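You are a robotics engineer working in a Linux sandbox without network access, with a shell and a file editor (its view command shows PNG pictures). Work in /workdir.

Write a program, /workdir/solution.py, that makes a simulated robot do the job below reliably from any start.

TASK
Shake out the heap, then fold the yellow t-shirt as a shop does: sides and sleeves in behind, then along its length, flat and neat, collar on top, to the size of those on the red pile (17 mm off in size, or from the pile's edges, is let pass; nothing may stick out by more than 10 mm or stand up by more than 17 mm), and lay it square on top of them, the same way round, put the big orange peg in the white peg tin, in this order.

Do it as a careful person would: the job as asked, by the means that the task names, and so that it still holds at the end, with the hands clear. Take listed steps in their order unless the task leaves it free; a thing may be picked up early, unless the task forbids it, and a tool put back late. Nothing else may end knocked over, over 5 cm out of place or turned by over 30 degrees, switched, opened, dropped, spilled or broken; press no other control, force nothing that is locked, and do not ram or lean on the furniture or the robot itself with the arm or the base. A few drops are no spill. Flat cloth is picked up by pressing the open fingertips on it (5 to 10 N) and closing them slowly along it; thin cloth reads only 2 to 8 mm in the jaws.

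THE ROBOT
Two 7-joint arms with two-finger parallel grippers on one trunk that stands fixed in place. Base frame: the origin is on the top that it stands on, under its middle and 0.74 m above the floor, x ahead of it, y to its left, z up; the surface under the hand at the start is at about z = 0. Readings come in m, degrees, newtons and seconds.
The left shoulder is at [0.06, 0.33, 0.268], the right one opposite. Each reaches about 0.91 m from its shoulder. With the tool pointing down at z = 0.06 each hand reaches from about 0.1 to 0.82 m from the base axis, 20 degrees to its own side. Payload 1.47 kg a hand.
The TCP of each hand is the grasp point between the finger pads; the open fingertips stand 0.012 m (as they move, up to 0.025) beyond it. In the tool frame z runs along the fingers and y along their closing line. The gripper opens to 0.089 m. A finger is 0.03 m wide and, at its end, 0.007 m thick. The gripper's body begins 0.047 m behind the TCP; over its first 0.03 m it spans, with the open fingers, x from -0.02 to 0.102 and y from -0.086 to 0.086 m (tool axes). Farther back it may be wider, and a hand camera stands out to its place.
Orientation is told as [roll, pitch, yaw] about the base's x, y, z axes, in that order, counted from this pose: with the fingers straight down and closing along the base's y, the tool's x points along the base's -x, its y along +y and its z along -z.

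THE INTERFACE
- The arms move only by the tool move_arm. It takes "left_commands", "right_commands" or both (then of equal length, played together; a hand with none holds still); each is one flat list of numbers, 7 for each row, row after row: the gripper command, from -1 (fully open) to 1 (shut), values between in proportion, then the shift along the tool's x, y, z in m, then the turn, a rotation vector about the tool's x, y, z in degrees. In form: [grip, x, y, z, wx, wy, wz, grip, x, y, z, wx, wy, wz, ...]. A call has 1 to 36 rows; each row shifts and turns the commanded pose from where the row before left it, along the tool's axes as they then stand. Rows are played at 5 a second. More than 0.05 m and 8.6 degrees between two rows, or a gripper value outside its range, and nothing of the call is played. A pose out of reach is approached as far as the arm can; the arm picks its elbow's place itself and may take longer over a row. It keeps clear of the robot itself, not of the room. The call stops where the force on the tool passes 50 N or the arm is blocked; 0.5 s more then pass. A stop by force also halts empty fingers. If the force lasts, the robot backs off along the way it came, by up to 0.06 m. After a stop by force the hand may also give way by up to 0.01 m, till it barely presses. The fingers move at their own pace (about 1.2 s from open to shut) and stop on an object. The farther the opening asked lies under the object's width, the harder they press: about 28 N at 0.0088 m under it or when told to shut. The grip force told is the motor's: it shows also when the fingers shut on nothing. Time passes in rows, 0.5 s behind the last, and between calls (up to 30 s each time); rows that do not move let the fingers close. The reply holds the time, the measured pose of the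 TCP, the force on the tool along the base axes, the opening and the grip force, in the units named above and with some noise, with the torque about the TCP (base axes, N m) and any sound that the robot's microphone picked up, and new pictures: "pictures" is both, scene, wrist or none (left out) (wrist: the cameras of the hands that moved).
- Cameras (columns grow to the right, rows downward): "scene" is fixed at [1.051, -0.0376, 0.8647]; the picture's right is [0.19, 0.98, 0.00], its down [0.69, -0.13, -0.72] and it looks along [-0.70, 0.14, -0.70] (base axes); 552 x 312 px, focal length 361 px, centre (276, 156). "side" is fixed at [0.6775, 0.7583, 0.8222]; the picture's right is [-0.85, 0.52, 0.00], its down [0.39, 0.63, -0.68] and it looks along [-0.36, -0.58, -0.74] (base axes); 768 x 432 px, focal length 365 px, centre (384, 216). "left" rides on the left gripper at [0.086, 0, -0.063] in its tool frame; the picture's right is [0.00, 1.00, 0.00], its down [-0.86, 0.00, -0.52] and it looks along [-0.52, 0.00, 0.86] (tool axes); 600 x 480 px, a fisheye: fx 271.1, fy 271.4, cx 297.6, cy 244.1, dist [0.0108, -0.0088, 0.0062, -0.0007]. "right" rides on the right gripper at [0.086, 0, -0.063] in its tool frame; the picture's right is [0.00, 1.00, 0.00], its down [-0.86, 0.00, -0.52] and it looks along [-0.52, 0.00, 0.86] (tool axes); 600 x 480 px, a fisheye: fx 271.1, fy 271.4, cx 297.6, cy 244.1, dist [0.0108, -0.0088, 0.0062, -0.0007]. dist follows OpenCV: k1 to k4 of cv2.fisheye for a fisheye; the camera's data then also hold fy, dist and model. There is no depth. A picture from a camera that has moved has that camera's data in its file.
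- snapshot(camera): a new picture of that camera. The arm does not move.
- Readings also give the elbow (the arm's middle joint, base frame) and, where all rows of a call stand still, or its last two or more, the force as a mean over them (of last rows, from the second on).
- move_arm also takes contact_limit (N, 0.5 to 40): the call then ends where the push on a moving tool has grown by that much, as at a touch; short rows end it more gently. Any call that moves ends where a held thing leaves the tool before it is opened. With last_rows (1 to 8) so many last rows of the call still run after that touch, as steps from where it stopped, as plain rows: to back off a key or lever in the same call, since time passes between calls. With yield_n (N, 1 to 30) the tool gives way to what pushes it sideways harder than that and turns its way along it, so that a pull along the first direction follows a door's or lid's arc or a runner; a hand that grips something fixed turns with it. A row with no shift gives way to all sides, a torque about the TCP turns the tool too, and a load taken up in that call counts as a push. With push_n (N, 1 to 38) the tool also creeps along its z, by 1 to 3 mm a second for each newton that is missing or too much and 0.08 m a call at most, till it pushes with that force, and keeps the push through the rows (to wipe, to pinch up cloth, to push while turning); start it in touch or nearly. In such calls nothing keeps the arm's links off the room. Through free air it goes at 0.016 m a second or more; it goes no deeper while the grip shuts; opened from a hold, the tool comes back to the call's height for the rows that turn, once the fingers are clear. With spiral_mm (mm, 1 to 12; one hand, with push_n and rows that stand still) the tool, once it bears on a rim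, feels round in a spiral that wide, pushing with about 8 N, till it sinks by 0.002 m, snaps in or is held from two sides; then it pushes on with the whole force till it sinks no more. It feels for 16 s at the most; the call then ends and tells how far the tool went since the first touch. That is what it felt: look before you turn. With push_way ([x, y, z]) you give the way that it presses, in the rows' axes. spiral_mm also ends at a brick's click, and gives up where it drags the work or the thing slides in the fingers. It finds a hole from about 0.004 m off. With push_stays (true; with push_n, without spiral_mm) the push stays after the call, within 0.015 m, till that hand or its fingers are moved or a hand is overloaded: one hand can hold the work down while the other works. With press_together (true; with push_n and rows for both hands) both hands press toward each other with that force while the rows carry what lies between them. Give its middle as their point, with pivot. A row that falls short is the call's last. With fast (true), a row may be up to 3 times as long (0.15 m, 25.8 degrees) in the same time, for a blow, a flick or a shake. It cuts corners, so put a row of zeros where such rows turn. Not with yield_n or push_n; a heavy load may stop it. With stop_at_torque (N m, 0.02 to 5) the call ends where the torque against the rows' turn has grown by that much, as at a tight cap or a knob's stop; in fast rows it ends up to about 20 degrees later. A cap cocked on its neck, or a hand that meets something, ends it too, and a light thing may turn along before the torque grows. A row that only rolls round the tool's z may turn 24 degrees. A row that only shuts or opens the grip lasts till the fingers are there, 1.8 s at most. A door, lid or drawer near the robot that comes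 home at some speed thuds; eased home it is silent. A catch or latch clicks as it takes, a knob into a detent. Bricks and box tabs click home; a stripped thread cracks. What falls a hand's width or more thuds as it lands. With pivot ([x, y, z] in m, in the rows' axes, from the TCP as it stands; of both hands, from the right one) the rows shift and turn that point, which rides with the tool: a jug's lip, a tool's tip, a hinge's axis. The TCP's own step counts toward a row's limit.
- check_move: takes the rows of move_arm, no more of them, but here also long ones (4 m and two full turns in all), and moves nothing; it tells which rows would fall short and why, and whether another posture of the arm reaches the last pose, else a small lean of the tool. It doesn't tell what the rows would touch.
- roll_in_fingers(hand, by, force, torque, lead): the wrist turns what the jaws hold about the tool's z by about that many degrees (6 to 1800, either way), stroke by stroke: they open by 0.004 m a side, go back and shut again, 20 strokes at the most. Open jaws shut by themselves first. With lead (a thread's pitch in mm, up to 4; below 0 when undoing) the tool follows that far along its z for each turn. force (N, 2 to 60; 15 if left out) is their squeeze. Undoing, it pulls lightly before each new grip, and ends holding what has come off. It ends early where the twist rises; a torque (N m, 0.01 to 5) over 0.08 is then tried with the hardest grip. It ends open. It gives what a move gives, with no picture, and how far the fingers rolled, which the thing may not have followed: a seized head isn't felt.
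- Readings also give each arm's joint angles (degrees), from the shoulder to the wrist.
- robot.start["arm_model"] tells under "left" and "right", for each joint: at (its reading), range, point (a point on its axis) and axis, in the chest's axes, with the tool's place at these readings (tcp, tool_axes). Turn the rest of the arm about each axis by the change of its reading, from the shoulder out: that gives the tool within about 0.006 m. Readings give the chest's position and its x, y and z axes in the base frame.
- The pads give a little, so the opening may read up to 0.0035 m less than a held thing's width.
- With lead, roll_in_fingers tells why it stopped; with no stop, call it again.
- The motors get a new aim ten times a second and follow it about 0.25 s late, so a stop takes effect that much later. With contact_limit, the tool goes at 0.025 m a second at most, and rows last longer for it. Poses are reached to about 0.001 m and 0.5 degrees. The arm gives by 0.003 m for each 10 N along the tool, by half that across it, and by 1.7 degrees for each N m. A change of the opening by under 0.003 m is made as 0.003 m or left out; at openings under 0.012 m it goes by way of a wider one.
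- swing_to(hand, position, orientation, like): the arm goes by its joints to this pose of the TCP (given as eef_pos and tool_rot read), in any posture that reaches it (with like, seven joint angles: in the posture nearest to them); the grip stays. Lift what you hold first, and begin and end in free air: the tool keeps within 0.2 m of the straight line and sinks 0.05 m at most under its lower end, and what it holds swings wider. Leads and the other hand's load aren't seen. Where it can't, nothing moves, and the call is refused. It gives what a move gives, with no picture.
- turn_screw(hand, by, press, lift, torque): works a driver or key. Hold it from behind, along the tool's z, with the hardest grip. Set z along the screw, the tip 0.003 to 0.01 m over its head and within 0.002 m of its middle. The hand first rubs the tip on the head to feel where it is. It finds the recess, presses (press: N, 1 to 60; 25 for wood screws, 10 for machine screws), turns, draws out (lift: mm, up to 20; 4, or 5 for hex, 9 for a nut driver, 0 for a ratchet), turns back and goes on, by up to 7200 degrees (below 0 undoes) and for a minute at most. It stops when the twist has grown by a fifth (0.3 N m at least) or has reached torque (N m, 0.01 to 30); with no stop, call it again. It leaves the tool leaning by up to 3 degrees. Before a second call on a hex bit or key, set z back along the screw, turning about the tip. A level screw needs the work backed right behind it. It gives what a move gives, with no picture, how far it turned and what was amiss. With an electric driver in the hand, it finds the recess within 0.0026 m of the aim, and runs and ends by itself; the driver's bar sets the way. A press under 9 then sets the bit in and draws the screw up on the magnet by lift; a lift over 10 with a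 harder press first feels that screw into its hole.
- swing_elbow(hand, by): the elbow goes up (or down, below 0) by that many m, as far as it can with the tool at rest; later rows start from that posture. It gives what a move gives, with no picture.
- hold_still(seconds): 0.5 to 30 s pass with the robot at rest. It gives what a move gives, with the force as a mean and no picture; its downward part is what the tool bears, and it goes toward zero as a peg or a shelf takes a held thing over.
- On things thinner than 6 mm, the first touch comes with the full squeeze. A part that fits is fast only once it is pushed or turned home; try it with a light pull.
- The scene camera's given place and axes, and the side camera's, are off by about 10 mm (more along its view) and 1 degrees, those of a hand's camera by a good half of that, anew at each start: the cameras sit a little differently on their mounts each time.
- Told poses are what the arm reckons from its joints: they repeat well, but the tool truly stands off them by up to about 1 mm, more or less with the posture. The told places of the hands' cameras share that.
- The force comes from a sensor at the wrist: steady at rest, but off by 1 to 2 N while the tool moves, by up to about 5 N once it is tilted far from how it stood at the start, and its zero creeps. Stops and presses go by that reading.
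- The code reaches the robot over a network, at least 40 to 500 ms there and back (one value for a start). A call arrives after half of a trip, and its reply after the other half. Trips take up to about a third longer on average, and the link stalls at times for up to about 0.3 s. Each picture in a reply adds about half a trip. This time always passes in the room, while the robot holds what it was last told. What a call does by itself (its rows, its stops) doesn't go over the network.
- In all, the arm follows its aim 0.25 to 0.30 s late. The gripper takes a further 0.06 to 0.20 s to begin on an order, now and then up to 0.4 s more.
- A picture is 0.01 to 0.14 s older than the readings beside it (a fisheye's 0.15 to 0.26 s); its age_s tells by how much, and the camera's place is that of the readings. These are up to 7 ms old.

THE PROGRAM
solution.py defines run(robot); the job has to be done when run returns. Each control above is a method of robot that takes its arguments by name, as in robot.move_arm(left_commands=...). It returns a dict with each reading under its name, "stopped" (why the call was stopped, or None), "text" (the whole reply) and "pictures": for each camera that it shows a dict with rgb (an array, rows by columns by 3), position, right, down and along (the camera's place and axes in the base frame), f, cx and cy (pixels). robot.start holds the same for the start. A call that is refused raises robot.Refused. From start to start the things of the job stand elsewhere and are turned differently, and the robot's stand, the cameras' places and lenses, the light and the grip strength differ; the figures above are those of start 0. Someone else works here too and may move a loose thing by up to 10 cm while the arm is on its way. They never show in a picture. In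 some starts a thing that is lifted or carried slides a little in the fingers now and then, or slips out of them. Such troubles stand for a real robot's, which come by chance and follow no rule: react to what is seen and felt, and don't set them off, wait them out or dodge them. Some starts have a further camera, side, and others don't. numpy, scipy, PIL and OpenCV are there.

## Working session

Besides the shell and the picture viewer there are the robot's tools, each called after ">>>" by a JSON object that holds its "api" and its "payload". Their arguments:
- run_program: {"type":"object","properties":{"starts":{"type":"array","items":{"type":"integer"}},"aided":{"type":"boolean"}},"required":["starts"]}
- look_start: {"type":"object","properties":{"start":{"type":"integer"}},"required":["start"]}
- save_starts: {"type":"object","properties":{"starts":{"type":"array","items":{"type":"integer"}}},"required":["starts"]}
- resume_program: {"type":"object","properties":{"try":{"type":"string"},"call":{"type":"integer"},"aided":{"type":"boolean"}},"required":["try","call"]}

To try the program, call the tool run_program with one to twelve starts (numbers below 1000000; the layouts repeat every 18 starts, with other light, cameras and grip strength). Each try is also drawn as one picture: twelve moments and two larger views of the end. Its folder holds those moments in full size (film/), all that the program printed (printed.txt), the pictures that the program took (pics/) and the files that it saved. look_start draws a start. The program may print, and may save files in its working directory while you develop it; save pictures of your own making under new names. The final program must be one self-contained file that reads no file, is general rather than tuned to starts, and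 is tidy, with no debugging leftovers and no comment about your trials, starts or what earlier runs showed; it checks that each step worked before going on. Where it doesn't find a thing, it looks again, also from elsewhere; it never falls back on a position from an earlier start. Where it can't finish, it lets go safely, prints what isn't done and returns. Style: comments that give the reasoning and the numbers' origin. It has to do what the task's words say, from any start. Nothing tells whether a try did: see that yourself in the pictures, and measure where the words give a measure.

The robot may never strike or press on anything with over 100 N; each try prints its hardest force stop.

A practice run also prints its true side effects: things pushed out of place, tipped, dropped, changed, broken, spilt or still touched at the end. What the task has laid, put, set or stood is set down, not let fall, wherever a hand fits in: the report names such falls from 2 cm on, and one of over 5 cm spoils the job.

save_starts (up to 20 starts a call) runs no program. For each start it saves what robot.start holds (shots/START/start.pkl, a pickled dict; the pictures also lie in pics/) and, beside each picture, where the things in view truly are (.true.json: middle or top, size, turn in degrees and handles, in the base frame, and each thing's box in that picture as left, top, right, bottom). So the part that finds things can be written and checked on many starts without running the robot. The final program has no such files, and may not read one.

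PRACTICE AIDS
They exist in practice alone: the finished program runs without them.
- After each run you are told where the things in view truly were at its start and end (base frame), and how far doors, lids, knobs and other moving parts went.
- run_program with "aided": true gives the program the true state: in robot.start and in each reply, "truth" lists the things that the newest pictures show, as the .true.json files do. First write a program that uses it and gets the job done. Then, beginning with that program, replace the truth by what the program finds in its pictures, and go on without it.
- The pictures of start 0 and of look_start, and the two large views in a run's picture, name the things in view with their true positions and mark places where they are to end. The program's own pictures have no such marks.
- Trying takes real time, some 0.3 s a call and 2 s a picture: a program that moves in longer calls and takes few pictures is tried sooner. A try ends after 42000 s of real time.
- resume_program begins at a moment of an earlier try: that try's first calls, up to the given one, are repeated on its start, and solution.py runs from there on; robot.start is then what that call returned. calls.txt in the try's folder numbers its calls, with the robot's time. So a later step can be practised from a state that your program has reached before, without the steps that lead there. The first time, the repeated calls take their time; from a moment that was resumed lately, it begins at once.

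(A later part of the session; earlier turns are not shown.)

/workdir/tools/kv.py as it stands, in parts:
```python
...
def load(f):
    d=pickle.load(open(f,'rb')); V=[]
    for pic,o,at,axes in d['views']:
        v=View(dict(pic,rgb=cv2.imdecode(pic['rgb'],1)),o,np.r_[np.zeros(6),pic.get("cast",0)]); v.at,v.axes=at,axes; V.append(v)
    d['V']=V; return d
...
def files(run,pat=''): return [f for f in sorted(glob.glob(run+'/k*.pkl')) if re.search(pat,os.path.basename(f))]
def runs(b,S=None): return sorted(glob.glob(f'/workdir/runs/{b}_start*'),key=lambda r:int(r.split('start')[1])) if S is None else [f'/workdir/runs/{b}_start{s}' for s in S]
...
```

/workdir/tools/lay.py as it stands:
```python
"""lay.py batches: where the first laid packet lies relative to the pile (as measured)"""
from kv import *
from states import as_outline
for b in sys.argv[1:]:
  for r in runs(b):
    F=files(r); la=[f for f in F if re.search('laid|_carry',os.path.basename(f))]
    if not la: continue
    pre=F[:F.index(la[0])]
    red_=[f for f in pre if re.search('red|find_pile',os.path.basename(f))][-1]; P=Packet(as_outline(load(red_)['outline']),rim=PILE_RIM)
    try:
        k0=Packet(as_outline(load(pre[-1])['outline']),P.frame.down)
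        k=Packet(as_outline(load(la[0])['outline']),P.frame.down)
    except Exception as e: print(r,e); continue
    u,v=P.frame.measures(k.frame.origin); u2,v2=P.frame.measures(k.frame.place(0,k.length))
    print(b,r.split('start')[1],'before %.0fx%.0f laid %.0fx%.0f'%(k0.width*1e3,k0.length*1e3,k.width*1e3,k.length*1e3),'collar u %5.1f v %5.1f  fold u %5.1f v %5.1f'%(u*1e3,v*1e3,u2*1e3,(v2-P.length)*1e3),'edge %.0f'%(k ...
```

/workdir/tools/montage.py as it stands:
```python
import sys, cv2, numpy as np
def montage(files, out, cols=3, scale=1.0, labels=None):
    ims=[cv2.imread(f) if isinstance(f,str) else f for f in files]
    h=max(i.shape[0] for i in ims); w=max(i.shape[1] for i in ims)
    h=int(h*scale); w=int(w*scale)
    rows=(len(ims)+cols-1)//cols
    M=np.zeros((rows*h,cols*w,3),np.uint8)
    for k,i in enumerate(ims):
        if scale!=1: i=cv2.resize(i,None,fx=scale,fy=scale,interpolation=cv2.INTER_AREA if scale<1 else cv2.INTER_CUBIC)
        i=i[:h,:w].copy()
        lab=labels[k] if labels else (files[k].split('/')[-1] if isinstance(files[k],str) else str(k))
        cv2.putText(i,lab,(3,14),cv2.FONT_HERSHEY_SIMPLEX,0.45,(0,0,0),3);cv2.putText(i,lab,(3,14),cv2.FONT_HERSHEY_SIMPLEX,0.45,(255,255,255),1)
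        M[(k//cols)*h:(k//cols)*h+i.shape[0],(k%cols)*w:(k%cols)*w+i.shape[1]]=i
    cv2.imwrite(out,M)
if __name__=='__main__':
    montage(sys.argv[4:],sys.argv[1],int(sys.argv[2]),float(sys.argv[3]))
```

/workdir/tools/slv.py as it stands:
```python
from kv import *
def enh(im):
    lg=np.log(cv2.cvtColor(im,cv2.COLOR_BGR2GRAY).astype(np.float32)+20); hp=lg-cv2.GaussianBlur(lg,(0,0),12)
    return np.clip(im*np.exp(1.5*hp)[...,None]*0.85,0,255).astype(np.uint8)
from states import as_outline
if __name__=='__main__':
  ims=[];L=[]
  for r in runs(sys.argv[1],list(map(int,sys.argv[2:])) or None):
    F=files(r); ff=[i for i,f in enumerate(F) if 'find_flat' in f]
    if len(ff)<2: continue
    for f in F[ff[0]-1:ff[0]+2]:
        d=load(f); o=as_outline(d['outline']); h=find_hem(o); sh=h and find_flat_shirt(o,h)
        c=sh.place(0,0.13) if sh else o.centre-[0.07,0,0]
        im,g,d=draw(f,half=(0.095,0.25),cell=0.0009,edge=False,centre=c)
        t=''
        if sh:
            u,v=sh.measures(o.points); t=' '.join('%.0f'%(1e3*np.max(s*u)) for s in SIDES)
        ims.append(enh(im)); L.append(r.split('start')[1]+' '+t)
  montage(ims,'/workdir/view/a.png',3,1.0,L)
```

>>> {"api": "run_program", "payload": {"starts": [415,416,418,420,421,424,425,426,427,429,430,431]}}

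```text
start 415: the program ran to its end; ended at 428 s after 163 calls; force stops 0; side effects: none; picture: runs/034_start415/film.png
truly, at the start (base frame, m): yellow t-shirt middle [0.581, 0.581, 0.032], its own corners (two of the hem, then the upper outer ends) [[0.502, 0.572, 0.001], [0.574, 0.585, 0.001], [0.635, 0.485, 0.001], [0.522, 0.655, 0.001]], the middle of its top edge [0.666, 0.563, 0.005], 20% lying open; big orange peg middle [0.297, -0.254, 0.008], turned -26.0 degrees; white peg tin top [0.372, -0.382, 0.004], turned -163.0 degrees; folded red t-shirt middle [0.329, 0.52, 0.031], turned -66.0 degrees; folded red t-shirt middle [0.321, 0.523, 0.01], turned -68.0 degrees; white peg tin middle [0.372, -0.382, 0.03], turned -73.0 degrees
truly, at the end (base frame, m): yellow t-shirt middle [0.303, 0.506, 0.054], its own corners (two of the hem, then the upper outer ends) [[0.357, 0.583, 0.05], [0.379, 0.518, 0.056], [0.365, 0.474, 0.052], [0.368, 0.496, 0.063]], the middle of its top edge [0.402, 0.558, 0.043], 28% lying open; big orange peg middle [0.374, -0.38, 0.012], turned -91.0 degrees; white peg tin top [0.373, -0.382, 0.004], turned -163.0 degrees; white peg tin middle [0.373, -0.382, 0.03], turned -73.0 degrees; teal swim shorts middle [0.595, -0.371, 0.031], its own corners (two of the hem, then the upper outer ends) [[0.552, -0.339, 0.001], [0.581, -0.451, 0.001], [0.628, -0.413, 0.004], [0.649, -0.379, 0.001]], the middle of its top edge [0.705, -0.394, 0.02], 24% lying open; folded red t-shirt middle [0.307, 0.511, 0.031], turned -64.0 degrees; folded red t-shirt middle [0.298, 0.511, 0.01], turned -64.0 degrees

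start 416: the program ran to its end; ended at 451 s after 192 calls; force stops 0; side effects: none; picture: runs/034_start416/film.png
truly, at the start (base frame, m): yellow t-shirt middle [0.523, 0.472, 0.032], its own corners (two of the hem, then the upper outer ends) [[0.444, 0.482, 0.001], [0.517, 0.477, 0.001], [0.553, 0.366, 0.001], [0.483, 0.558, 0.001]], the middle of its top edge [0.601, 0.435, 0.005], 21% lying open; big orange peg middle [0.212, -0.23, 0.008], turned 10.0 degrees; white peg tin top [0.324, -0.349, 0.004], turned 161.0 degrees; folded red t-shirt middle [0.206, 0.546, 0.031], turned -82.0 degrees; white peg tin middle [0.324, -0.349, 0.03], turned -109.0 degrees; folded red t-shirt middle [0.199, 0.551, 0.01], turned -84.0 degrees; teal swim shorts middle [0.495, -0.371, 0.031], its own corners (two of the hem, then the upper outer ends) [[0.452, -0.339, 0.001], [0.481, -0.451, 0.001], [0.528, -0.413, 0.004], [0.549, -0.378, 0.001]], the middle of its top edge [0.605, -0.394, 0.02], 24% lying open
truly, at the end (base frame, m): yellow t-shirt middle [0.194, 0.536, 0.053], its own corners (two of the hem, then the upper outer ends) [[0.276, 0.59, 0.052], [0.277, 0.539, 0.054], [0.211, 0.567, 0.057], [0.166, 0.576, 0.051]], the middle of its top edge [0.304, 0.556, 0.043], 28% lying open; big orange peg middle [0.325, -0.346, 0.012], turned -88.0 degrees; white peg tin top [0.324, -0.349, 0.004], turned 161.0 degrees; white peg tin middle [0.324, -0.349, 0.03], turned -109.0 degrees; teal swim shorts middle [0.495, -0.371, 0.031], its own corners (two of the hem, then the upper outer ends) [[0.452, -0.339, 0.001], [0.481, -0.451, 0.001], [0.528, -0.413, 0.004], [0.549, -0.378, 0.001]], the middle of its top edge [0.605, -0.394, 0.02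], 24% lying open; folded red t-shirt middle [0.203, 0.533, 0.031], turned -76.0 degrees; folded red t-shirt middle [0.2, 0.532, 0.01], turned -77.0 degrees

start 418: the program ran to its end; ended at 436 s after 182 calls; force stops 0; side effects: none; picture: runs/034_start418/film.png
truly, at the start (base frame, m): yellow t-shirt middle [0.595, 0.464, 0.032], its own corners (two of the hem, then the upper outer ends) [[0.517, 0.479, 0.001], [0.59, 0.469, 0.001], [0.619, 0.356, 0.001], [0.561, 0.552, 0.001]], the middle of its top edge [0.671, 0.422, 0.005], 20% lying open; big orange peg middle [0.309, -0.285, 0.008], turned -2.0 degrees; white peg tin top [0.42, -0.354, 0.004], turned -151.0 degrees; folded red t-shirt middle [0.304, 0.53, 0.031], turned -102.0 degrees; folded red t-shirt middle [0.299, 0.537, 0.01], turned -105.0 degrees; white peg tin middle [0.42, -0.354, 0.03], turned -61.0 degrees
truly, at the end (base frame, m): yellow t-shirt middle [0.29, 0.544, 0.054], its own corners (two of the hem, then the upper outer ends) [[0.378, 0.551, 0.05], [0.357, 0.501, 0.051], [0.33, 0.559, 0.062], [0.306, 0.596, 0.05]], the middle of its top edge [0.404, 0.523, 0.043], 28% lying open; big orange peg middle [0.423, -0.354, 0.012], turned -93.0 degrees; white peg tin top [0.422, -0.355, 0.004], turned -151.0 degrees; white peg tin middle [0.422, -0.355, 0.03], turned -61.0 degrees; teal swim shorts middle [0.595, -0.371, 0.031], its own corners (two of the hem, then the upper outer ends) [[0.552, -0.339, 0.001], [0.581, -0.451, 0.001], [0.628, -0.413, 0.004], [0.649, -0.379, 0.001]], the middle of its top edge [0.705, -0.394, 0.02], 24% lying open; folded red t-shirt middle [0.301, 0.538, 0.031], turned -102.0 degrees; folded red t-shirt middle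 [0.301, 0.542, 0.01], turned -102.0 degrees

start 420: the program ran to its end; ended at 374 s after 158 calls; force stops 0; side effects: none; picture: runs/034_start420/film.png
truly, at the start (base frame, m): yellow t-shirt middle [0.578, 0.569, 0.032], its own corners (two of the hem, then the upper outer ends) [[0.5, 0.559, 0.001], [0.571, 0.572, 0.001], [0.634, 0.473, 0.001], [0.518, 0.641, 0.001]], the middle of its top edge [0.664, 0.552, 0.005], 21% lying open; big orange peg middle [0.312, -0.164, 0.008], turned -1.0 degrees; white peg tin top [0.39, -0.268, 0.004], turned 177.0 degrees; teal swim shorts middle [0.595, -0.27, 0.031], its own corners (two of the hem, then the upper outer ends) [[0.552, -0.239, 0.001], [0.582, -0.351, 0.001], [0.628, -0.312, 0.004], [0.649, -0.278, 0.001]], the middle of its top edge [0.705, -0.294, 0.02], 24% lying open; white peg tin middle [0.39, -0.268, 0.03], turned -93.0 degrees; folded red t-shirt middle [0.359, 0.661, 0.031], turned -92.0 degrees; folded red t-shirt middle [0.353, 0.667, 0.01], turned -95.0 degrees
truly, at the end (base frame, m): yellow t-shirt middle [0.341, 0.663, 0.053], its own corners (two of the hem, then the upper outer ends) [[0.423, 0.679, 0.05], [0.406, 0.65, 0.056], [0.351, 0.605, 0.056], [0.4, 0.651, 0.065]], the middle of its top edge [0.456, 0.663, 0.043], 28% lying open; big orange peg middle [0.391, -0.265, 0.012], turned -90.0 degrees; white peg tin top [0.391, -0.268, 0.004], turned 177.0 degrees; white peg tin middle [0.391, -0.268, 0.03], turned -93.0 degrees; teal swim shorts middle [0.595, -0.27, 0.031], its own corners (two of the hem, then the upper outer ends) [[0.552, -0.239, 0.001], [0.582, -0.351, 0.001], [0.628, -0.312, 0.004], [0.649, -0.278, 0.001]], the middle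 of its top edge [0.705, -0.294, 0.02], 24% lying open; folded red t-shirt middle [0.351, 0.663, 0.031], turned -90.0 degrees; folded red t-shirt middle [0.346, 0.666, 0.01], turned -90.0 degrees

start 421: the program ran to its end; ended at 423 s after 179 calls; force stops 0; side effects: none; picture: runs/034_start421/film.png
truly, at the start (base frame, m): yellow t-shirt middle [0.564, 0.561, 0.032], its own corners (two of the hem, then the upper outer ends) [[0.485, 0.558, 0.001], [0.558, 0.565, 0.001], [0.612, 0.461, 0.001], [0.511, 0.639, 0.001]], the middle of its top edge [0.648, 0.537, 0.005], 21% lying open; big orange peg middle [0.259, -0.231, 0.008], turned 14.0 degrees; white peg tin top [0.331, -0.358, 0.004], turned -178.0 degrees; folded red t-shirt middle [0.291, 0.521, 0.031], turned -82.0 degrees; orange hand towel middle [0.79, 0.152, 0.573], its own corners [[0.786, 0.301, 0.428], [0.772, 0.008, 0.423], [0.793, 0.004, 0.432], [0.798, 0.301, 0.427]], 5% lying open
truly, at the end (base frame, m): yellow t-shirt middle [0.272, 0.527, 0.053], its own corners (two of the hem, then the upper outer ends) [[0.362, 0.574, 0.052], [0.366, 0.511, 0.054], [0.302, 0.561, 0.063], [0.267, 0.581, 0.05]], the middle of its top edge [0.382, 0.532, 0.043], 27% lying open; big orange peg middle [0.33, -0.357, 0.012], turned -88.0 degrees; white peg tin top [0.331, -0.358, 0.004], turned -178.0 degrees; white peg tin middle [0.331, -0.358, 0.03], turned -88.0 degrees; folded red t-shirt middle [0.283, 0.524, 0.031], turned -81.0 degrees; teal swim shorts middle [0.545, -0.371, 0.031], its own corners (two of the hem, then the upper outer ends) [[0.502, -0.339, 0.001], [0.531, -0.451, 0.001], [0.578, -0.413, 0.004], [0.599, -0.378, 0.001]], the middle of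 its top edge [0.655, -0.394, 0.02], 24% lying open; folded red t-shirt middle [0.28, 0.527, 0.01], turned -81.0 degrees

start 424: the program ran to its end; ended at 501 s after 183 calls; force stops 0; side effects: none; picture: runs/034_start424/film.png
truly, at the start (base frame, m): yellow t-shirt middle [0.442, 0.661, 0.032], its own corners (two of the hem, then the upper outer ends) [[0.364, 0.646, 0.001], [0.435, 0.663, 0.001], [0.503, 0.569, 0.001], [0.378, 0.73, 0.001]], the middle of its top edge [0.528, 0.649, 0.005], 20% lying open; big orange peg middle [0.155, -0.18, 0.008], turned -3.0 degrees; white peg tin top [0.266, -0.276, 0.004], turned 161.0 degrees; folded red t-shirt middle [0.167, 0.646, 0.031], turned -90.0 degrees; folded red t-shirt middle [0.161, 0.651, 0.01], turned -92.0 degrees; orange hand towel middle [0.69, 0.253, 0.573], its own corners [[0.686, 0.402, 0.428], [0.672, 0.108, 0.423], [0.693, 0.104, 0.432], [0.698, 0.401, 0.427]], 5% lying open; teal swim shorts middle [0.445, -0.27, 0.031], its own corners (two of the hem, then the upper outer ends) [[0.402, -0.239, 0.001], [0.432, -0.351, 0.001], [0.478, -0.312, 0.004], [0.499, -0.278, 0.001]], the middle of its top edge [0.555, -0.294, 0.02], 24% lying open
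truly, at the end (base frame, m): yellow t-shirt middle [0.151, 0.637, 0.053], its own corners (two of the hem, then the upper outer ends) [[0.234, 0.671, 0.052], [0.236, 0.63, 0.056], [0.161, 0.588, 0.057], [0.212, 0.61, 0.065]], the middle of its top edge [0.265, 0.646, 0.043], 28% lying open; big orange peg middle [0.267, -0.275, 0.012], turned -88.0 degrees; white peg tin top [0.266, -0.276, 0.004], turned 161.0 degrees; white peg tin middle [0.266, -0.276, 0.03], turned -109.0 degrees; teal swim shorts middle [0.445, -0.27, 0.031], its own corners (two of the hem, then the upper outer ends) [[0.402, -0.239, 0.001], [0.432, -0.351, 0.001], [0.478, -0.312, 0.004], [0.499, -0.278, 0.001]], the middle of its top edge [0.555, -0.294, 0.02], 24% lying open; folded red t-shirt middle [0.163, 0.641, 0.031], turned -86.0 degrees; folded red t-shirt middle [0.163, 0.645, 0.01], turned -86.0 degrees

start 425: the program ran to its end; ended at 393 s after 162 calls; force stops 0; side effects: none; picture: runs/034_start425/film.png
truly, at the start (base frame, m): yellow t-shirt middle [0.585, 0.316, 0.032], its own corners (two of the hem, then the upper outer ends) [[0.507, 0.331, 0.001], [0.579, 0.321, 0.001], [0.61, 0.209, 0.001], [0.55, 0.404, 0.001]], the middle of its top edge [0.661, 0.274, 0.005], 21% lying open; big orange peg middle [0.298, -0.511, 0.008], turned -9.0 degrees; white peg tin top [0.368, -0.626, 0.004], turned 142.0 degrees; folded red t-shirt middle [0.345, 0.264, 0.031], turned -94.0 degrees; folded red t-shirt middle [0.339, 0.27, 0.01], turned -96.0 degrees; white peg tin middle [0.368, -0.626, 0.03], turned -128.0 degrees
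truly, at the end (base frame, m): yellow t-shirt middle [0.328, 0.268, 0.053], its own corners (two of the hem, then the upper outer ends) [[0.423, 0.306, 0.046], [0.406, 0.236, 0.049], [0.347, 0.246, 0.054], [0.386, 0.238, 0.059]], the middle of its top edge [0.44, 0.28, 0.044], 28% lying open; big orange peg middle [0.366, -0.622, 0.012], turned -90.0 degrees; white peg tin top [0.367, -0.626, 0.004], turned 142.0 degrees; white peg tin middle [0.367, -0.626, 0.03], turned -128.0 degrees; folded red t-shirt middle [0.337, 0.268, 0.031], turned -89.0 degrees; folded red t-shirt middle [0.332, 0.268, 0.01], turned -91.0 degrees; teal swim shorts middle [0.595, -0.62, 0.031], its own corners (two of the hem, then the upper outer ends) [[0.552, -0.589, 0.001], [0.582, -0.701, 0.001], [0.628, -0.662, 0.004], [0.649, -0.628, 0.001]], the middle of its top edge [0.705, -0.644, 0.02], 24% lying open

start 426: the program ran to its end; ended at 424 s after 171 calls; force stops 0; side effects: none; picture: runs/034_start426/film.png
truly, at the start (base frame, m): yellow t-shirt middle [0.559, 0.18, 0.032], its own corners (two of the hem, then the upper outer ends) [[0.48, 0.173, 0.001], [0.552, 0.184, 0.001], [0.612, 0.084, 0.001], [0.501, 0.255, 0.001]], the middle of its top edge [0.643, 0.161, 0.005], 21% lying open; big orange peg middle [0.26, -0.538, 0.008], turned -23.0 degrees; white peg tin top [0.298, -0.67, 0.004], turned -124.0 degrees; folded red t-shirt middle [0.301, 0.196, 0.031], turned -77.0 degrees; white peg tin middle [0.298, -0.67, 0.03], turned -34.0 degrees; folded red t-shirt middle [0.293, 0.2, 0.01], turned -79.0 degrees; orange hand towel middle [0.79, -0.147, 0.573], its own corners [[0.786, 0.002, 0.428], [0.772, -0.292, 0.423], [0.793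, -0.296, 0.432], [0.798, 0.001, 0.427]], 5% lying open
truly, at the end (base frame, m): yellow t-shirt middle [0.297, 0.217, 0.054], its own corners (two of the hem, then the upper outer ends) [[0.374, 0.248, 0.059], [0.387, 0.195, 0.049], [0.338, 0.168, 0.051], [0.311, 0.269, 0.05]], the middle of its top edge [0.407, 0.24, 0.043], 28% lying open; big orange peg middle [0.297, -0.668, 0.012], turned -87.0 degrees; white peg tin top [0.297, -0.671, 0.004], turned -124.0 degrees; white peg tin middle [0.297, -0.671, 0.03], turned -34.0 degrees; folded red t-shirt middle [0.308, 0.22, 0.031], turned -80.0 degrees; folded red t-shirt middle [0.295, 0.22, 0.01], turned -78.0 degrees; teal swim shorts middle [0.545, -0.67, 0.031], its own corners (two of the hem, then the upper outer ends) [[0.502, -0.639, 0.001], [0.532, -0.751, 0.001], [0.578, -0.712, 0.004], [0.599, -0.678, 0.001]], the middle of its top edge [0.655, -0.694, 0.02], 24% lying open

start 427: the program ran to its end; ended at 500 s after 178 calls; force stops 0; side effects: none; picture: runs/034_start427/film.png
truly, at the start (base frame, m): yellow t-shirt middle [0.541, 0.174, 0.032], its own corners (two of the hem, then the upper outer ends) [[0.462, 0.185, 0.001], [0.535, 0.179, 0.001], [0.57, 0.068, 0.001], [0.502, 0.26, 0.001]], the middle of its top edge [0.619, 0.136, 0.005], 21% lying open; big orange peg middle [0.248, -0.556, 0.008], turned 19.0 degrees; white peg tin top [0.294, -0.683, 0.004], turned -70.0 degrees; folded red t-shirt middle [0.291, 0.216, 0.031], turned -102.0 degrees; folded red t-shirt middle [0.286, 0.222, 0.01], turned -105.0 degrees
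truly, at the end (base frame, m): yellow t-shirt middle [0.275, 0.226, 0.053], its own corners (two of the hem, then the upper outer ends) [[0.353, 0.226, 0.061], [0.353, 0.178, 0.05], [0.327, 0.28, 0.056], [0.313, 0.244, 0.05]], the middle of its top edge [0.385, 0.221, 0.044], 27% lying open; big orange peg middle [0.297, -0.684, 0.012], turned -93.0 degrees; white peg tin top [0.296, -0.683, 0.004], turned -71.0 degrees; white peg tin middle [0.296, -0.683, 0.03], turned 19.0 degrees; folded red t-shirt middle [0.286, 0.219, 0.031], turned -98.0 degrees; folded red t-shirt middle [0.283, 0.222, 0.01], turned -98.0 degrees; teal swim shorts middle [0.545, -0.671, 0.031], its own corners (two of the hem, then the upper outer ends) [[0.502, -0.639, 0.001], [0.531, -0.751, 0.001], [0.578, -0.713, 0.004], [0.598, -0.678, 0.001]], the middle of its top edge [0.655, -0.694, 0.02], 24% lying open

start 429: the program ran to its end; ended at 363 s after 158 calls; force stops 0; side effects: none; picture: runs/034_start429/film.png
truly, at the start (base frame, m): yellow t-shirt middle [0.616, 0.438, 0.032], its own corners (two of the hem, then the upper outer ends) [[0.537, 0.434, 0.001], [0.609, 0.442, 0.001], [0.665, 0.34, 0.001], [0.561, 0.515, 0.001]], the middle of its top edge [0.7, 0.416, 0.005], 21% lying open; big orange peg middle [0.292, -0.411, 0.008], turned -15.0 degrees; folded red t-shirt middle [0.294, 0.375, 0.031], turned -83.0 degrees; folded red t-shirt middle [0.287, 0.38, 0.01], turned -86.0 degrees
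truly, at the end (base frame, m): yellow t-shirt middle [0.298, 0.384, 0.053], its own corners (two of the hem, then the upper outer ends) [[0.38, 0.424, 0.052], [0.379, 0.369, 0.052], [0.317, 0.367, 0.052], [0.359, 0.353, 0.061]], the middle of its top edge [0.407, 0.406, 0.043], 28% lying open; big orange peg middle [0.342, -0.505, 0.012], turned -87.0 degrees; white peg tin top [0.343, -0.507, 0.004], turned -157.0 degrees; white peg tin middle [0.343, -0.507, 0.03], turned -67.0 degrees; folded red t-shirt middle [0.305, 0.388, 0.031], turned -81.0 degrees; folded red t-shirt middle [0.299, 0.391, 0.01], turned -81.0 degrees; teal swim shorts middle [0.595, -0.52, 0.031], its own corners (two of the hem, then the upper outer ends) [[0.552, -0.489, 0.001], [0.582, -0.601, 0.001], [0.628, -0.562, 0.004], [0.649, -0.528, 0.001]], the middle of its top edge [0.705, -0.544, 0.02], 24% lying open
truly, parts that move: brown carton left bottom flap turns from 90 (shut) to 0 (open) degrees: 0 at the start, 0 to 0 on the way, 0 at the end; brown carton front bottom flap turns from 90 (shut) to 0 (open) degrees: 0 at the start, 0 to 0 on the way, 0 at the end

start 430: the program ran to its end; ended at 675 s after 303 calls; force stops 0; side effects: ws tee pile was pushed out of place; picture: runs/034_start430/film.png
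truly, at the start (base frame, m): yellow t-shirt middle [0.605, 0.315, 0.032], its own corners (two of the hem, then the upper outer ends) [[0.527, 0.329, 0.001], [0.599, 0.32, 0.001], [0.631, 0.208, 0.001], [0.569, 0.402, 0.001]], the middle of its top edge [0.682, 0.274, 0.005], 21% lying open; big orange peg middle [0.296, -0.533, 0.008], turned -4.0 degrees; white peg tin top [0.433, -0.628, 0.004], turned -176.0 degrees; orange hand towel middle [0.84, -0.098, 0.573], its own corners [[0.836, 0.051, 0.428], [0.822, -0.242, 0.423], [0.843, -0.246, 0.432], [0.848, 0.051, 0.427]], 5% lying open
truly, at the end (base frame, m): yellow t-shirt middle [0.331, 0.161, 0.056], its own corners (two of the hem, then the upper outer ends) [[0.417, 0.175, 0.058], [0.407, 0.132, 0.056], [0.359, 0.203, 0.069], [0.33, 0.206, 0.05]], the middle of its top edge [0.439, 0.156, 0.043], 26% lying open; big orange peg middle [0.431, -0.626, 0.012], turned -91.0 degrees; white peg tin top [0.432, -0.628, 0.004], turned -176.0 degrees; white peg tin middle [0.432, -0.628, 0.03], turned -86.0 degrees; teal swim shorts middle [0.595, -0.621, 0.031], its own corners (two of the hem, then the upper outer ends) [[0.552, -0.589, 0.001], [0.581, -0.701, 0.001], [0.628, -0.663, 0.004], [0.648, -0.629, 0.001]], the middle of its top edge [0.705, -0.644, 0.02], 24% lying open; folded red t-shirt middle [0.343, 0.157, 0.031], turned -93.0 degrees; folded red t-shirt middle [0.335, 0.153, 0.01], turned -93.0 degrees
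Giving up, since what should be a folded shirt has no straight sides.
Giving up, since the pile is not in sight.
Giving up, since the pile is not in sight.
Giving up, since the pile is not in sight.
Trying again, since the pile is not in sight.
Trying again, since the pile is not in sight.
Giving up, since the pile is not in sight.
Not done: folding the shirt onto the pile.
Not done: pushing the pile back to its place.

start 431: the program ran to its end; ended at 378 s after 164 calls; force stops 0; side effects: none; picture: runs/034_start431/film.png
truly, at the start (base frame, m): yellow t-shirt middle [0.557, 0.663, 0.032], its own corners (two of the hem, then the upper outer ends) [[0.479, 0.651, 0.001], [0.55, 0.666, 0.001], [0.616, 0.57, 0.001], [0.495, 0.734, 0.001]], the middle of its top edge [0.643, 0.649, 0.005], 20% lying open; big orange peg middle [0.257, -0.135, 0.008], turned -9.0 degrees; white peg tin top [0.315, -0.302, 0.004], turned -172.0 degrees; folded red t-shirt middle [0.289, 0.621, 0.031], turned -61.0 degrees; folded red t-shirt middle [0.281, 0.623, 0.01], turned -64.0 degrees
truly, at the end (base frame, m): yellow t-shirt middle [0.274, 0.618, 0.054], its own corners (two of the hem, then the upper outer ends) [[0.304, 0.664, 0.054], [0.335, 0.658, 0.053], [0.293, 0.65, 0.053], [0.25, 0.679, 0.058]], the middle of its top edge [0.381, 0.666, 0.043], 29% lying open; big orange peg middle [0.318, -0.3, 0.012], turned -89.0 degrees; white peg tin top [0.316, -0.302, 0.004], turned -172.0 degrees; white peg tin middle [0.316, -0.302, 0.03], turned -82.0 degrees; teal swim shorts middle [0.545, -0.271, 0.031], its own corners (two of the hem, then the upper outer ends) [[0.502, -0.239, 0.001], [0.531, -0.351, 0.001], [0.578, -0.313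, 0.004], [0.599, -0.278, 0.001]], the middle of its top edge [0.655, -0.294, 0.02], 24% lying open; folded red t-shirt middle [0.285, 0.618, 0.031], turned -58.0 degrees; folded red t-shirt middle [0.273, 0.616, 0.01], turned -59.0 degrees
```

```bash
cd /workdir; ls runs/034_start430/pics | wc -l; cd tools; (timeout 560 python3 pure.py 034 415 416 418 420 421 424 > /tmp/p1.txt 2>&1 &  timeout 560 python3 pure.py 034 425 426 427 429 431 430 > /tmp/p2.txt 2>&1; wait); cat /tmp/p1.txt /tmp/p2.txt
```

```text
396
415 lane 0.025 red shi shi shi shi shi shi shi shi pac red red red pac lai lai lai lai v v v v v
416 lane 0.050 red shi shi shi shi shi shi shi shi pac red red red pac lai lai lai lai lai lai lai v v v v v
418 lane 0.000 red shi shi shi shi shi shi shi shi shi pac red red red pac lai lai lai lai lai v v v v v
420 lane 0.120 red shi shi shi shi shi shi shi shi pac red red pac lai lai lai lai v v v v v
421 lane 0.050 red shi shi shi shi shi shi shi shi pac red red red pac lai lai lai lai lai lai v v v v v
424 lane 0.105 red shi shi shi shi shi shi shi shi pac red red red pac lai lai lai lai lai lai v v v v v
425 lane -0.095 red shi shi shi shi shi shi shi shi shi pac red red pac lai lai lai lai lai v v v v v
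426 lane -0.165 red shi shi shi shi shi shi shi shi shi pac red red pac lai lai lai lai lai lai v v v v v
427 lane -0.155 red shi shi shi shi shi shi shi shi shi pac red red red pac lai lai lai lai lai v v v v v v
429 lane 0.000 red shi shi shi shi shi shi shi shi pac red red pac lai lai lai lai lai v v v v v
431 lane 0.145 red shi shi shi shi shi shi shi shi pac red red pac lai lai lai lai lai v v v v v
430 lane -0.055 red shi shi shi shi shi shi shi shi pac red red pac lai v shi shi pac v v v v v v v pac v v v shi pac v v v v v v pac v v v shi pac v v v v v v pac v v v shi pac v v v v v v v pac v v v shi pac v v v v v v pac v v v shi pac v v v v v v pac v v v v v v v v
```

```bash
cd /workdir/tools; python3 fin.py 034; python3 lay.py 034; cp ../view/a.png ../view/fin034.png
```

```text
415 15 size 181 x 231 ext 188 x 230 out 5.3 edge 7.7 (pile 190 x 228)
415 16 size 182 x 230 ext 190 x 228 out 5.2 edge 7.1 (pile 190 x 228)
415 17 size 182 x 230 ext 190 x 230 out 5.7 edge 7.6 (pile 190 x 228)
415 18 size 183 x 231 ext 190 x 231 out 4.7 
416 15 size 189 x 226 ext 199 x 226 out 6.4 edge 14.8 (pile 189 x 229)
416 16 size 188 x 226 ext 192 x 225 out 2.8 edge 6.8 (pile 189 x 229)
416 17 size 191 x 225 ext 195 x 224 out 3.4 edge 8.6 (pile 189 x 229)
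416 18 size 189 x 227 ext 192 x 226 out 2.7 edge 5.4 (pile 189 x 229)
416 19 size 190 x 227 ext 193 x 226 out 2.7 edge 6.5 (pile 189 x 229)
416 20 size 190 x 228 ext 201 x 228 out 10.7 
416 21 size 190 x 229 ext 193 x 229 out 2.4 
418 16 size 186 x 230 ext 190 x 231 out 3.2 edge 4.7 (pile 190 x 229)
418 17 size 187 x 227 ext 192 x 228 out 3.9 edge 3.7 (pile 190 x 229)
418 18 size 187 x 229 ext 192 x 230 out 3.7 edge 4.3 (pile 190 x 229)
418 19 size 187 x 230 ext 192 x 230 out 3.8 
418 20 size 187 x 230 ext 191 x 231 out 3.4 
420 14 size 188 x 230 ext 190 x 229 out 2.0 edge 6.5 (pile 191 x 229)
420 15 size 188 x 230 ext 189 x 229 out 1.8 edge 7.1 (pile 191 x 229)
420 16 size 188 x 230 ext 189 x 229 out 1.9 edge 7.2 (pile 191 x 229)
420 17 size 191 x 231 ext 193 x 231 out 2.4 
421 15 size 188 x 222 ext 192 x 223 out 4.1 edge 8.6 (pile 188 x 227)
421 16 size 185 x 221 ext 187 x 220 out 2.4 edge 7.6 (pile 188 x 227)
421 17 size 187 x 222 ext 189 x 222 out 2.1 edge 6.5 (pile 188 x 227)
421 18 size 188 x 222 ext 190 x 221 out 2.4 edge 6.3 (pile 188 x 227)
421 19 size 188 x 223 ext 190 x 223 out 2.0 
421 20 size 189 x 223 ext 191 x 223 out 2.1 
424 15 size 179 x 226 ext 193 x 225 out 10.0 edge 8.5 (pile 187 x 227)
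424 16 size 179 x 227 ext 186 x 225 out 5.0 edge 7.1 (pile 187 x 227)
424 17 size 184 x 225 ext 190 x 225 out 5.0 edge 7.9 (pile 187 x 227)
424 18 size 182 x 225 ext 190 x 226 out 5.6 edge 7.3 (pile 187 x 227)
424 19 size 183 x 227 ext 193 x 226 out 7.0 
424 20 size 183 x 230 ext 191 x 229 out 5.4 
425 15 size 184 x 223 ext 197 x 226 out 8.7 edge 10.5 (pile 186 x 226)
425 16 size 182 x 223 ext 191 x 224 out 6.4 edge 5.8 (pile 186 x 226)
425 17 size 187 x 223 ext 194 x 225 out 5.5 edge 8.2 (pile 186 x 226)
425 18 size 187 x 224 ext 194 x 225 out 5.7 edge 8.3 (pile 186 x 226)
425 19 size 186 x 226 ext 194 x 230 out 6.0 
426 15 size 179 x 231 ext 192 x 231 out 9.8 edge 7.9 (pile 189 x 228)
426 16 size 179 x 232 ext 191 x 231 out 8.9 edge 8.2 (pile 189 x 228)
426 17 size 183 x 232 ext 195 x 232 out 9.5 edge 8.0 (pile 189 x 228)
426 18 size 183 x 232 ext 194 x 232 out 8.7 edge 6.2 (pile 189 x 228)
426 19 size 181 x 233 ext 193 x 232 out 9.2 edge 6.6 (pile 189 x 228)
426 20 size 183 x 234 ext 188 x 233 out 3.6 
427 16 size 181 x 227 ext 186 x 229 out 3.8 edge 10.3 (pile 189 x 228)
427 17 size 183 x 226 ext 188 x 225 out 3.9 edge 9.2 (pile 189 x 228)
427 18 size 182 x 225 ext 188 x 225 out 4.2 edge 9.9 (pile 189 x 228)
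427 19 size 182 x 225 ext 187 x 225 out 3.8 
427 20 size 182 x 225 ext 187 x 225 out 3.9 
429 14 size 182 x 226 ext 198 x 227 out 10.7 edge 9.4 (pile 188 x 226)
429 15 size 182 x 227 ext 193 x 227 out 8.1 edge 7.5 (pile 188 x 226)
429 16 size 184 x 227 ext 196 x 227 out 8.9 edge 7.8 (pile 188 x 226)
429 17 size 184 x 227 ext 197 x 227 out 9.2 edge 7.6 (pile 188 x 226)
429 18 size 185 x 227 ext 197 x 226 out 8.4 
430 14 size 177 x 223 ext 179 x 223 out 2.1 edge 8.2 (pile 188 x 228)
431 14 size 185 x 229 ext 195 x 228 out 7.2 edge 5.0 (pile 188 x 228)
431 15 size 185 x 229 ext 190 x 228 out 4.2 edge 4.4 (pile 188 x 228)
431 16 size 186 x 229 ext 194 x 228 out 5.4 edge 4.8 (pile 188 x 228)
431 17 size 186 x 229 ext 195 x 228 out 6.0 edge 5.5 (pile 188 x 228)
431 18 size 187 x 230 ext 193 x 229 out 4.6 
034 415 before 176x229 laid 181x231 collar u   1.8 v  -3.6  fold u   3.1 v  -0.4 edge 8 pile [0.355 0.256]
/workdir/runs/034_start416 what should be a folded shirt has no straight sides
034 418 before 181x223 laid 186x230 collar u   2.8 v  -0.5  fold u  -3.1 v   0.2 edge 5 pile [0.364 0.231]
034 420 before 175x222 laid 188x230 collar u  -5.2 v  -1.0  fold u  -0.5 v  -0.6 edge 6 pile [0.359 0.357]
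034 421 before 184x218 laid 188x222 collar u   6.1 v   3.5  fold u  -5.9 v  -2.1 edge 9 pile [0.367 0.295]
034 424 before 174x247 laid 179x226 collar u  -1.0 v   6.5  fold u   4.0 v   5.3 edge 8 pile [0.337 0.329]
034 425 before 179x225 laid 184x223 collar u  -4.0 v   1.2  fold u   1.0 v  -2.0 edge 11 pile [0.354 0.111]
034 426 before 179x229 laid 179x231 collar u   1.1 v  -0.6  fold u   2.9 v   3.1 edge 8 pile [0.338 0.05 ]
034 427 before 174x228 laid 181x227 collar u  -6.4 v   4.0  fold u   0.2 v   3.0 edge 10 pile [0.364 0.063]
034 429 before 177x228 laid 182x226 collar u   6.5 v   0.9  fold u  -2.5 v   0.7 edge 9 pile [0.331 0.208]
034 430 before 175x222 laid 177x223 collar u   1.4 v   6.4  fold u  -2.4 v   2.1 edge 8 pile [0.344 0.157]
034 431 before 180x228 laid 185x229 collar u  -0.2 v   0.4  fold u  -2.4 v   1.1 edge 5 pile [0.356 0.374]
```

View /workdir/view/fin034.png

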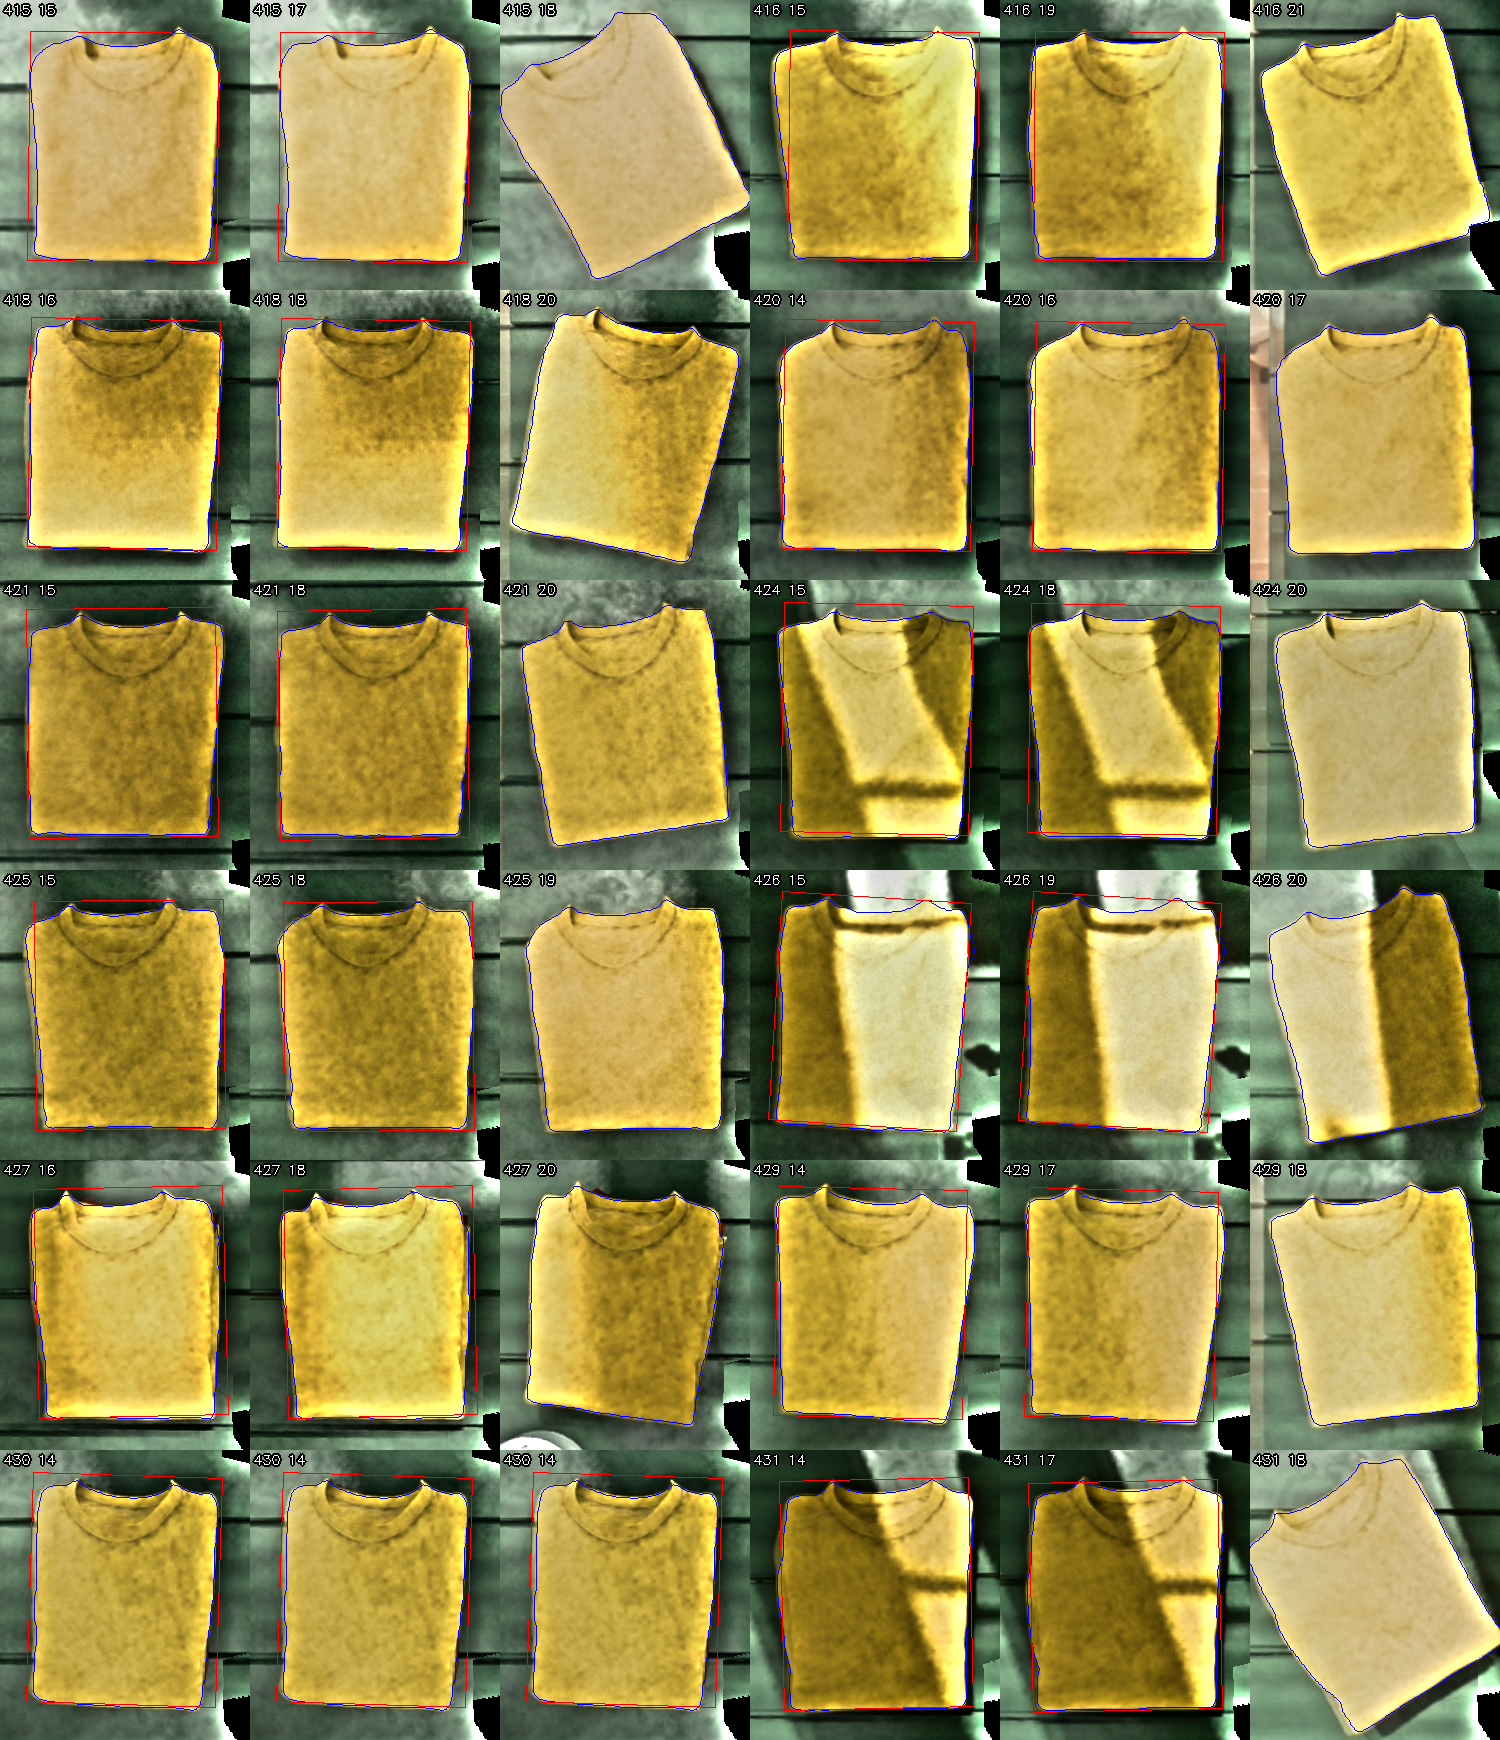

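```bash
cd /workdir/tools; cat kv.py; cat > /tmp/v430.py <<'E'
import sys; sys.path.insert(0,'/workdir/tools')
from kv import *
r=runs('034',[430])[0]; F=files(r); ims=[];L=[]
for f in F[12:18]:
    d=load(f)
    for v in d['V']:
        ims.append(v.picture['rgb'][...,::-1].copy() if v.picture['rgb'].ndim==3 else v.rgb); L.append(os.path.basename(f)[:-4]+' n%d %s'%(d['n'],v.at.round(2)))
montage([i[...,::-1].copy() for i in ims],'/workdir/view/a.png',4,0.7,L)
E
python3 /tmp/v430.py; sed -n 112,150p ../runs/034_start430/calls.txt; ls ../runs/034_start430/pics | grep png | sed -n 30,60p | tr '\n' ' '
```

```text
"""kv.py out.png run_glob [tags] : maps of the kept views, one row per run"""
import sys,glob,pickle,re,os; sys.path.insert(0,'/workdir'); sys.path.insert(0,'/workdir/tools')
import numpy as np, cv2
from job import *
from montage import montage
np.set_printoptions(precision=3,suppress=True,linewidth=200)
def load(f):
    d=pickle.load(open(f,'rb')); V=[]
    for pic,o,at,axes in d['views']:
        v=View(dict(pic,rgb=cv2.imdecode(pic['rgb'],1)),o,np.r_[np.zeros(6),pic.get("cast",0)]); v.at,v.axes=at,axes; V.append(v)
    d['V']=V; return d
def table(run):
    t=Table.__new__(Table); t.corners=pickle.load(open(run+'/stock.pkl','rb'))[0]; t.far_edge=np.sort(t.corners[:,0])[2]; return t
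def fused(V,g,z):
    acc=0;w=0
    for v in V:
        rgb,seen=v.onto(g,z); d=np.linalg.norm(g.points(z)-v.at,axis=-1); ww=(seen*(0.2/d)**24+1e-20*0)[...,None]; acc=acc+rgb*ww; w=w+ww
    return np.ascontiguousarray((acc/np.maximum(w,1e-30)).astype(np.uint8)[...,::-1])
def draw(f,half=(0.24,0.29),cell=0.0018,edge=True,centre=None,view=None):
    d=load(f); c=d['centre'] if d['outline'] is None else (d['outline'].min(0)+d['outline'].max(0))/2
    g=Grid(c if centre is None else centre,np.array(half),cell); im=fused(d['V'] if view is None else d['V'][view:view+1],g,d['z'])
    if edge and d['outline'] is not None: cv2.polylines(im,[g.pixels(d['outline']).round().astype(np.int32)],True,(255,0,0),1)
    return im,g,d
def files(run,pat=''): return [f for f in sorted(glob.glob(run+'/k*.pkl')) if re.search(pat,os.path.basename(f))]
def runs(b,S=None): return sorted(glob.glob(f'/workdir/runs/{b}_start*'),key=lambda r:int(r.split('start')[1])) if S is None else [f'/workdir/runs/{b}_start{s}' for s in S]
def sheet(out,R,pat,cols=None,**k):
    rows=[[(draw(f,**k)[0],r.split('start')[1]+' '+os.path.basename(f)[1:-4]) for f in files(r,pat)] for r in R]
    if cols: it=sum(rows,[])
    else:
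        cols=max(map(len,rows)); z=np.zeros_like(max(rows,key=len)[0][0]); it=sum([r+[(z,'')]*(cols-len(r)) for r in rows],[])
    montage([i[0] for i in it],'/workdir/view/'+out,cols,1.0,[i[1] for i in it])
def outline_of(f,z=None):
    d=load(f); g=Grid(d['centre'],np.array([.36,.42]),.0015); z=z or d['z']
    seen=sum(v.onto(g,z)[1] for v in d['V'])>0
    m=agreement(d['V'],g,z,yellow)>.85
    idx=ndimage.distance_transform_edt(~seen,return_distances=False,return_indices=True); m=m[tuple(idx)]
    m&=g.points(0)[...,0]<table(os.path.dirname(f)).far_edge-.004
    return outlines(morph(morph(m,cv2.MORPH_CLOSE,2),cv2.MORPH_OPEN,2),g,.008)[0]
112 292.6 s move_arm
113 295.2 s move_arm
114 296.8 s move_arm
115 298.5 s move_arm
116 300.8 s move_arm
117 302.4 s move_arm
118 304.6 s swing_to
119 306.8 s move_arm
120 309.2 s move_arm
121 312.2 s move_arm
122 314.3 s move_arm
123 315.9 s move_arm
124 318.4 s swing_to
125 320.4 s move_arm
126 322.1 s move_arm
127 325.0 s move_arm
128 326.6 s move_arm
129 328.7 s move_arm
130 330.3 s move_arm
131 332.2 s move_arm
132 334.1 s move_arm
133 335.8 s move_arm
134 337.4 s swing_to
135 339.4 s move_arm
136 341.1 s move_arm
137 344.0 s move_arm
138 345.7 s move_arm
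139 347.8 s move_arm
140 349.4 s move_arm
141 350.9 s move_arm
142 353.4 s move_arm
143 355.0 s move_arm
144 357.5 s move_arm
145 359.1 s move_arm
146 360.9 s swing_to
147 363.1 s move_arm
148 365.5 s move_arm
149 368.4 s move_arm
150 370.6 s move_arm
093_right.png 103_left.png 103_right.png 110_left.png 110_right.png 113_left.png 114_left.png 122_left.png 123_left.png 126_left.png 126_right.png 136_left.png 138_left.png 140_left.png 141_left.png 143_left.png 144_left.png 147_left.png 148_left.png 149_left.png 150_left.png 152_left.png 152_right.png 153_left.png 153_right.png 156_right.png 157_right.png 159_right.png 160_right.png 161_right.png 162_right.png 
```

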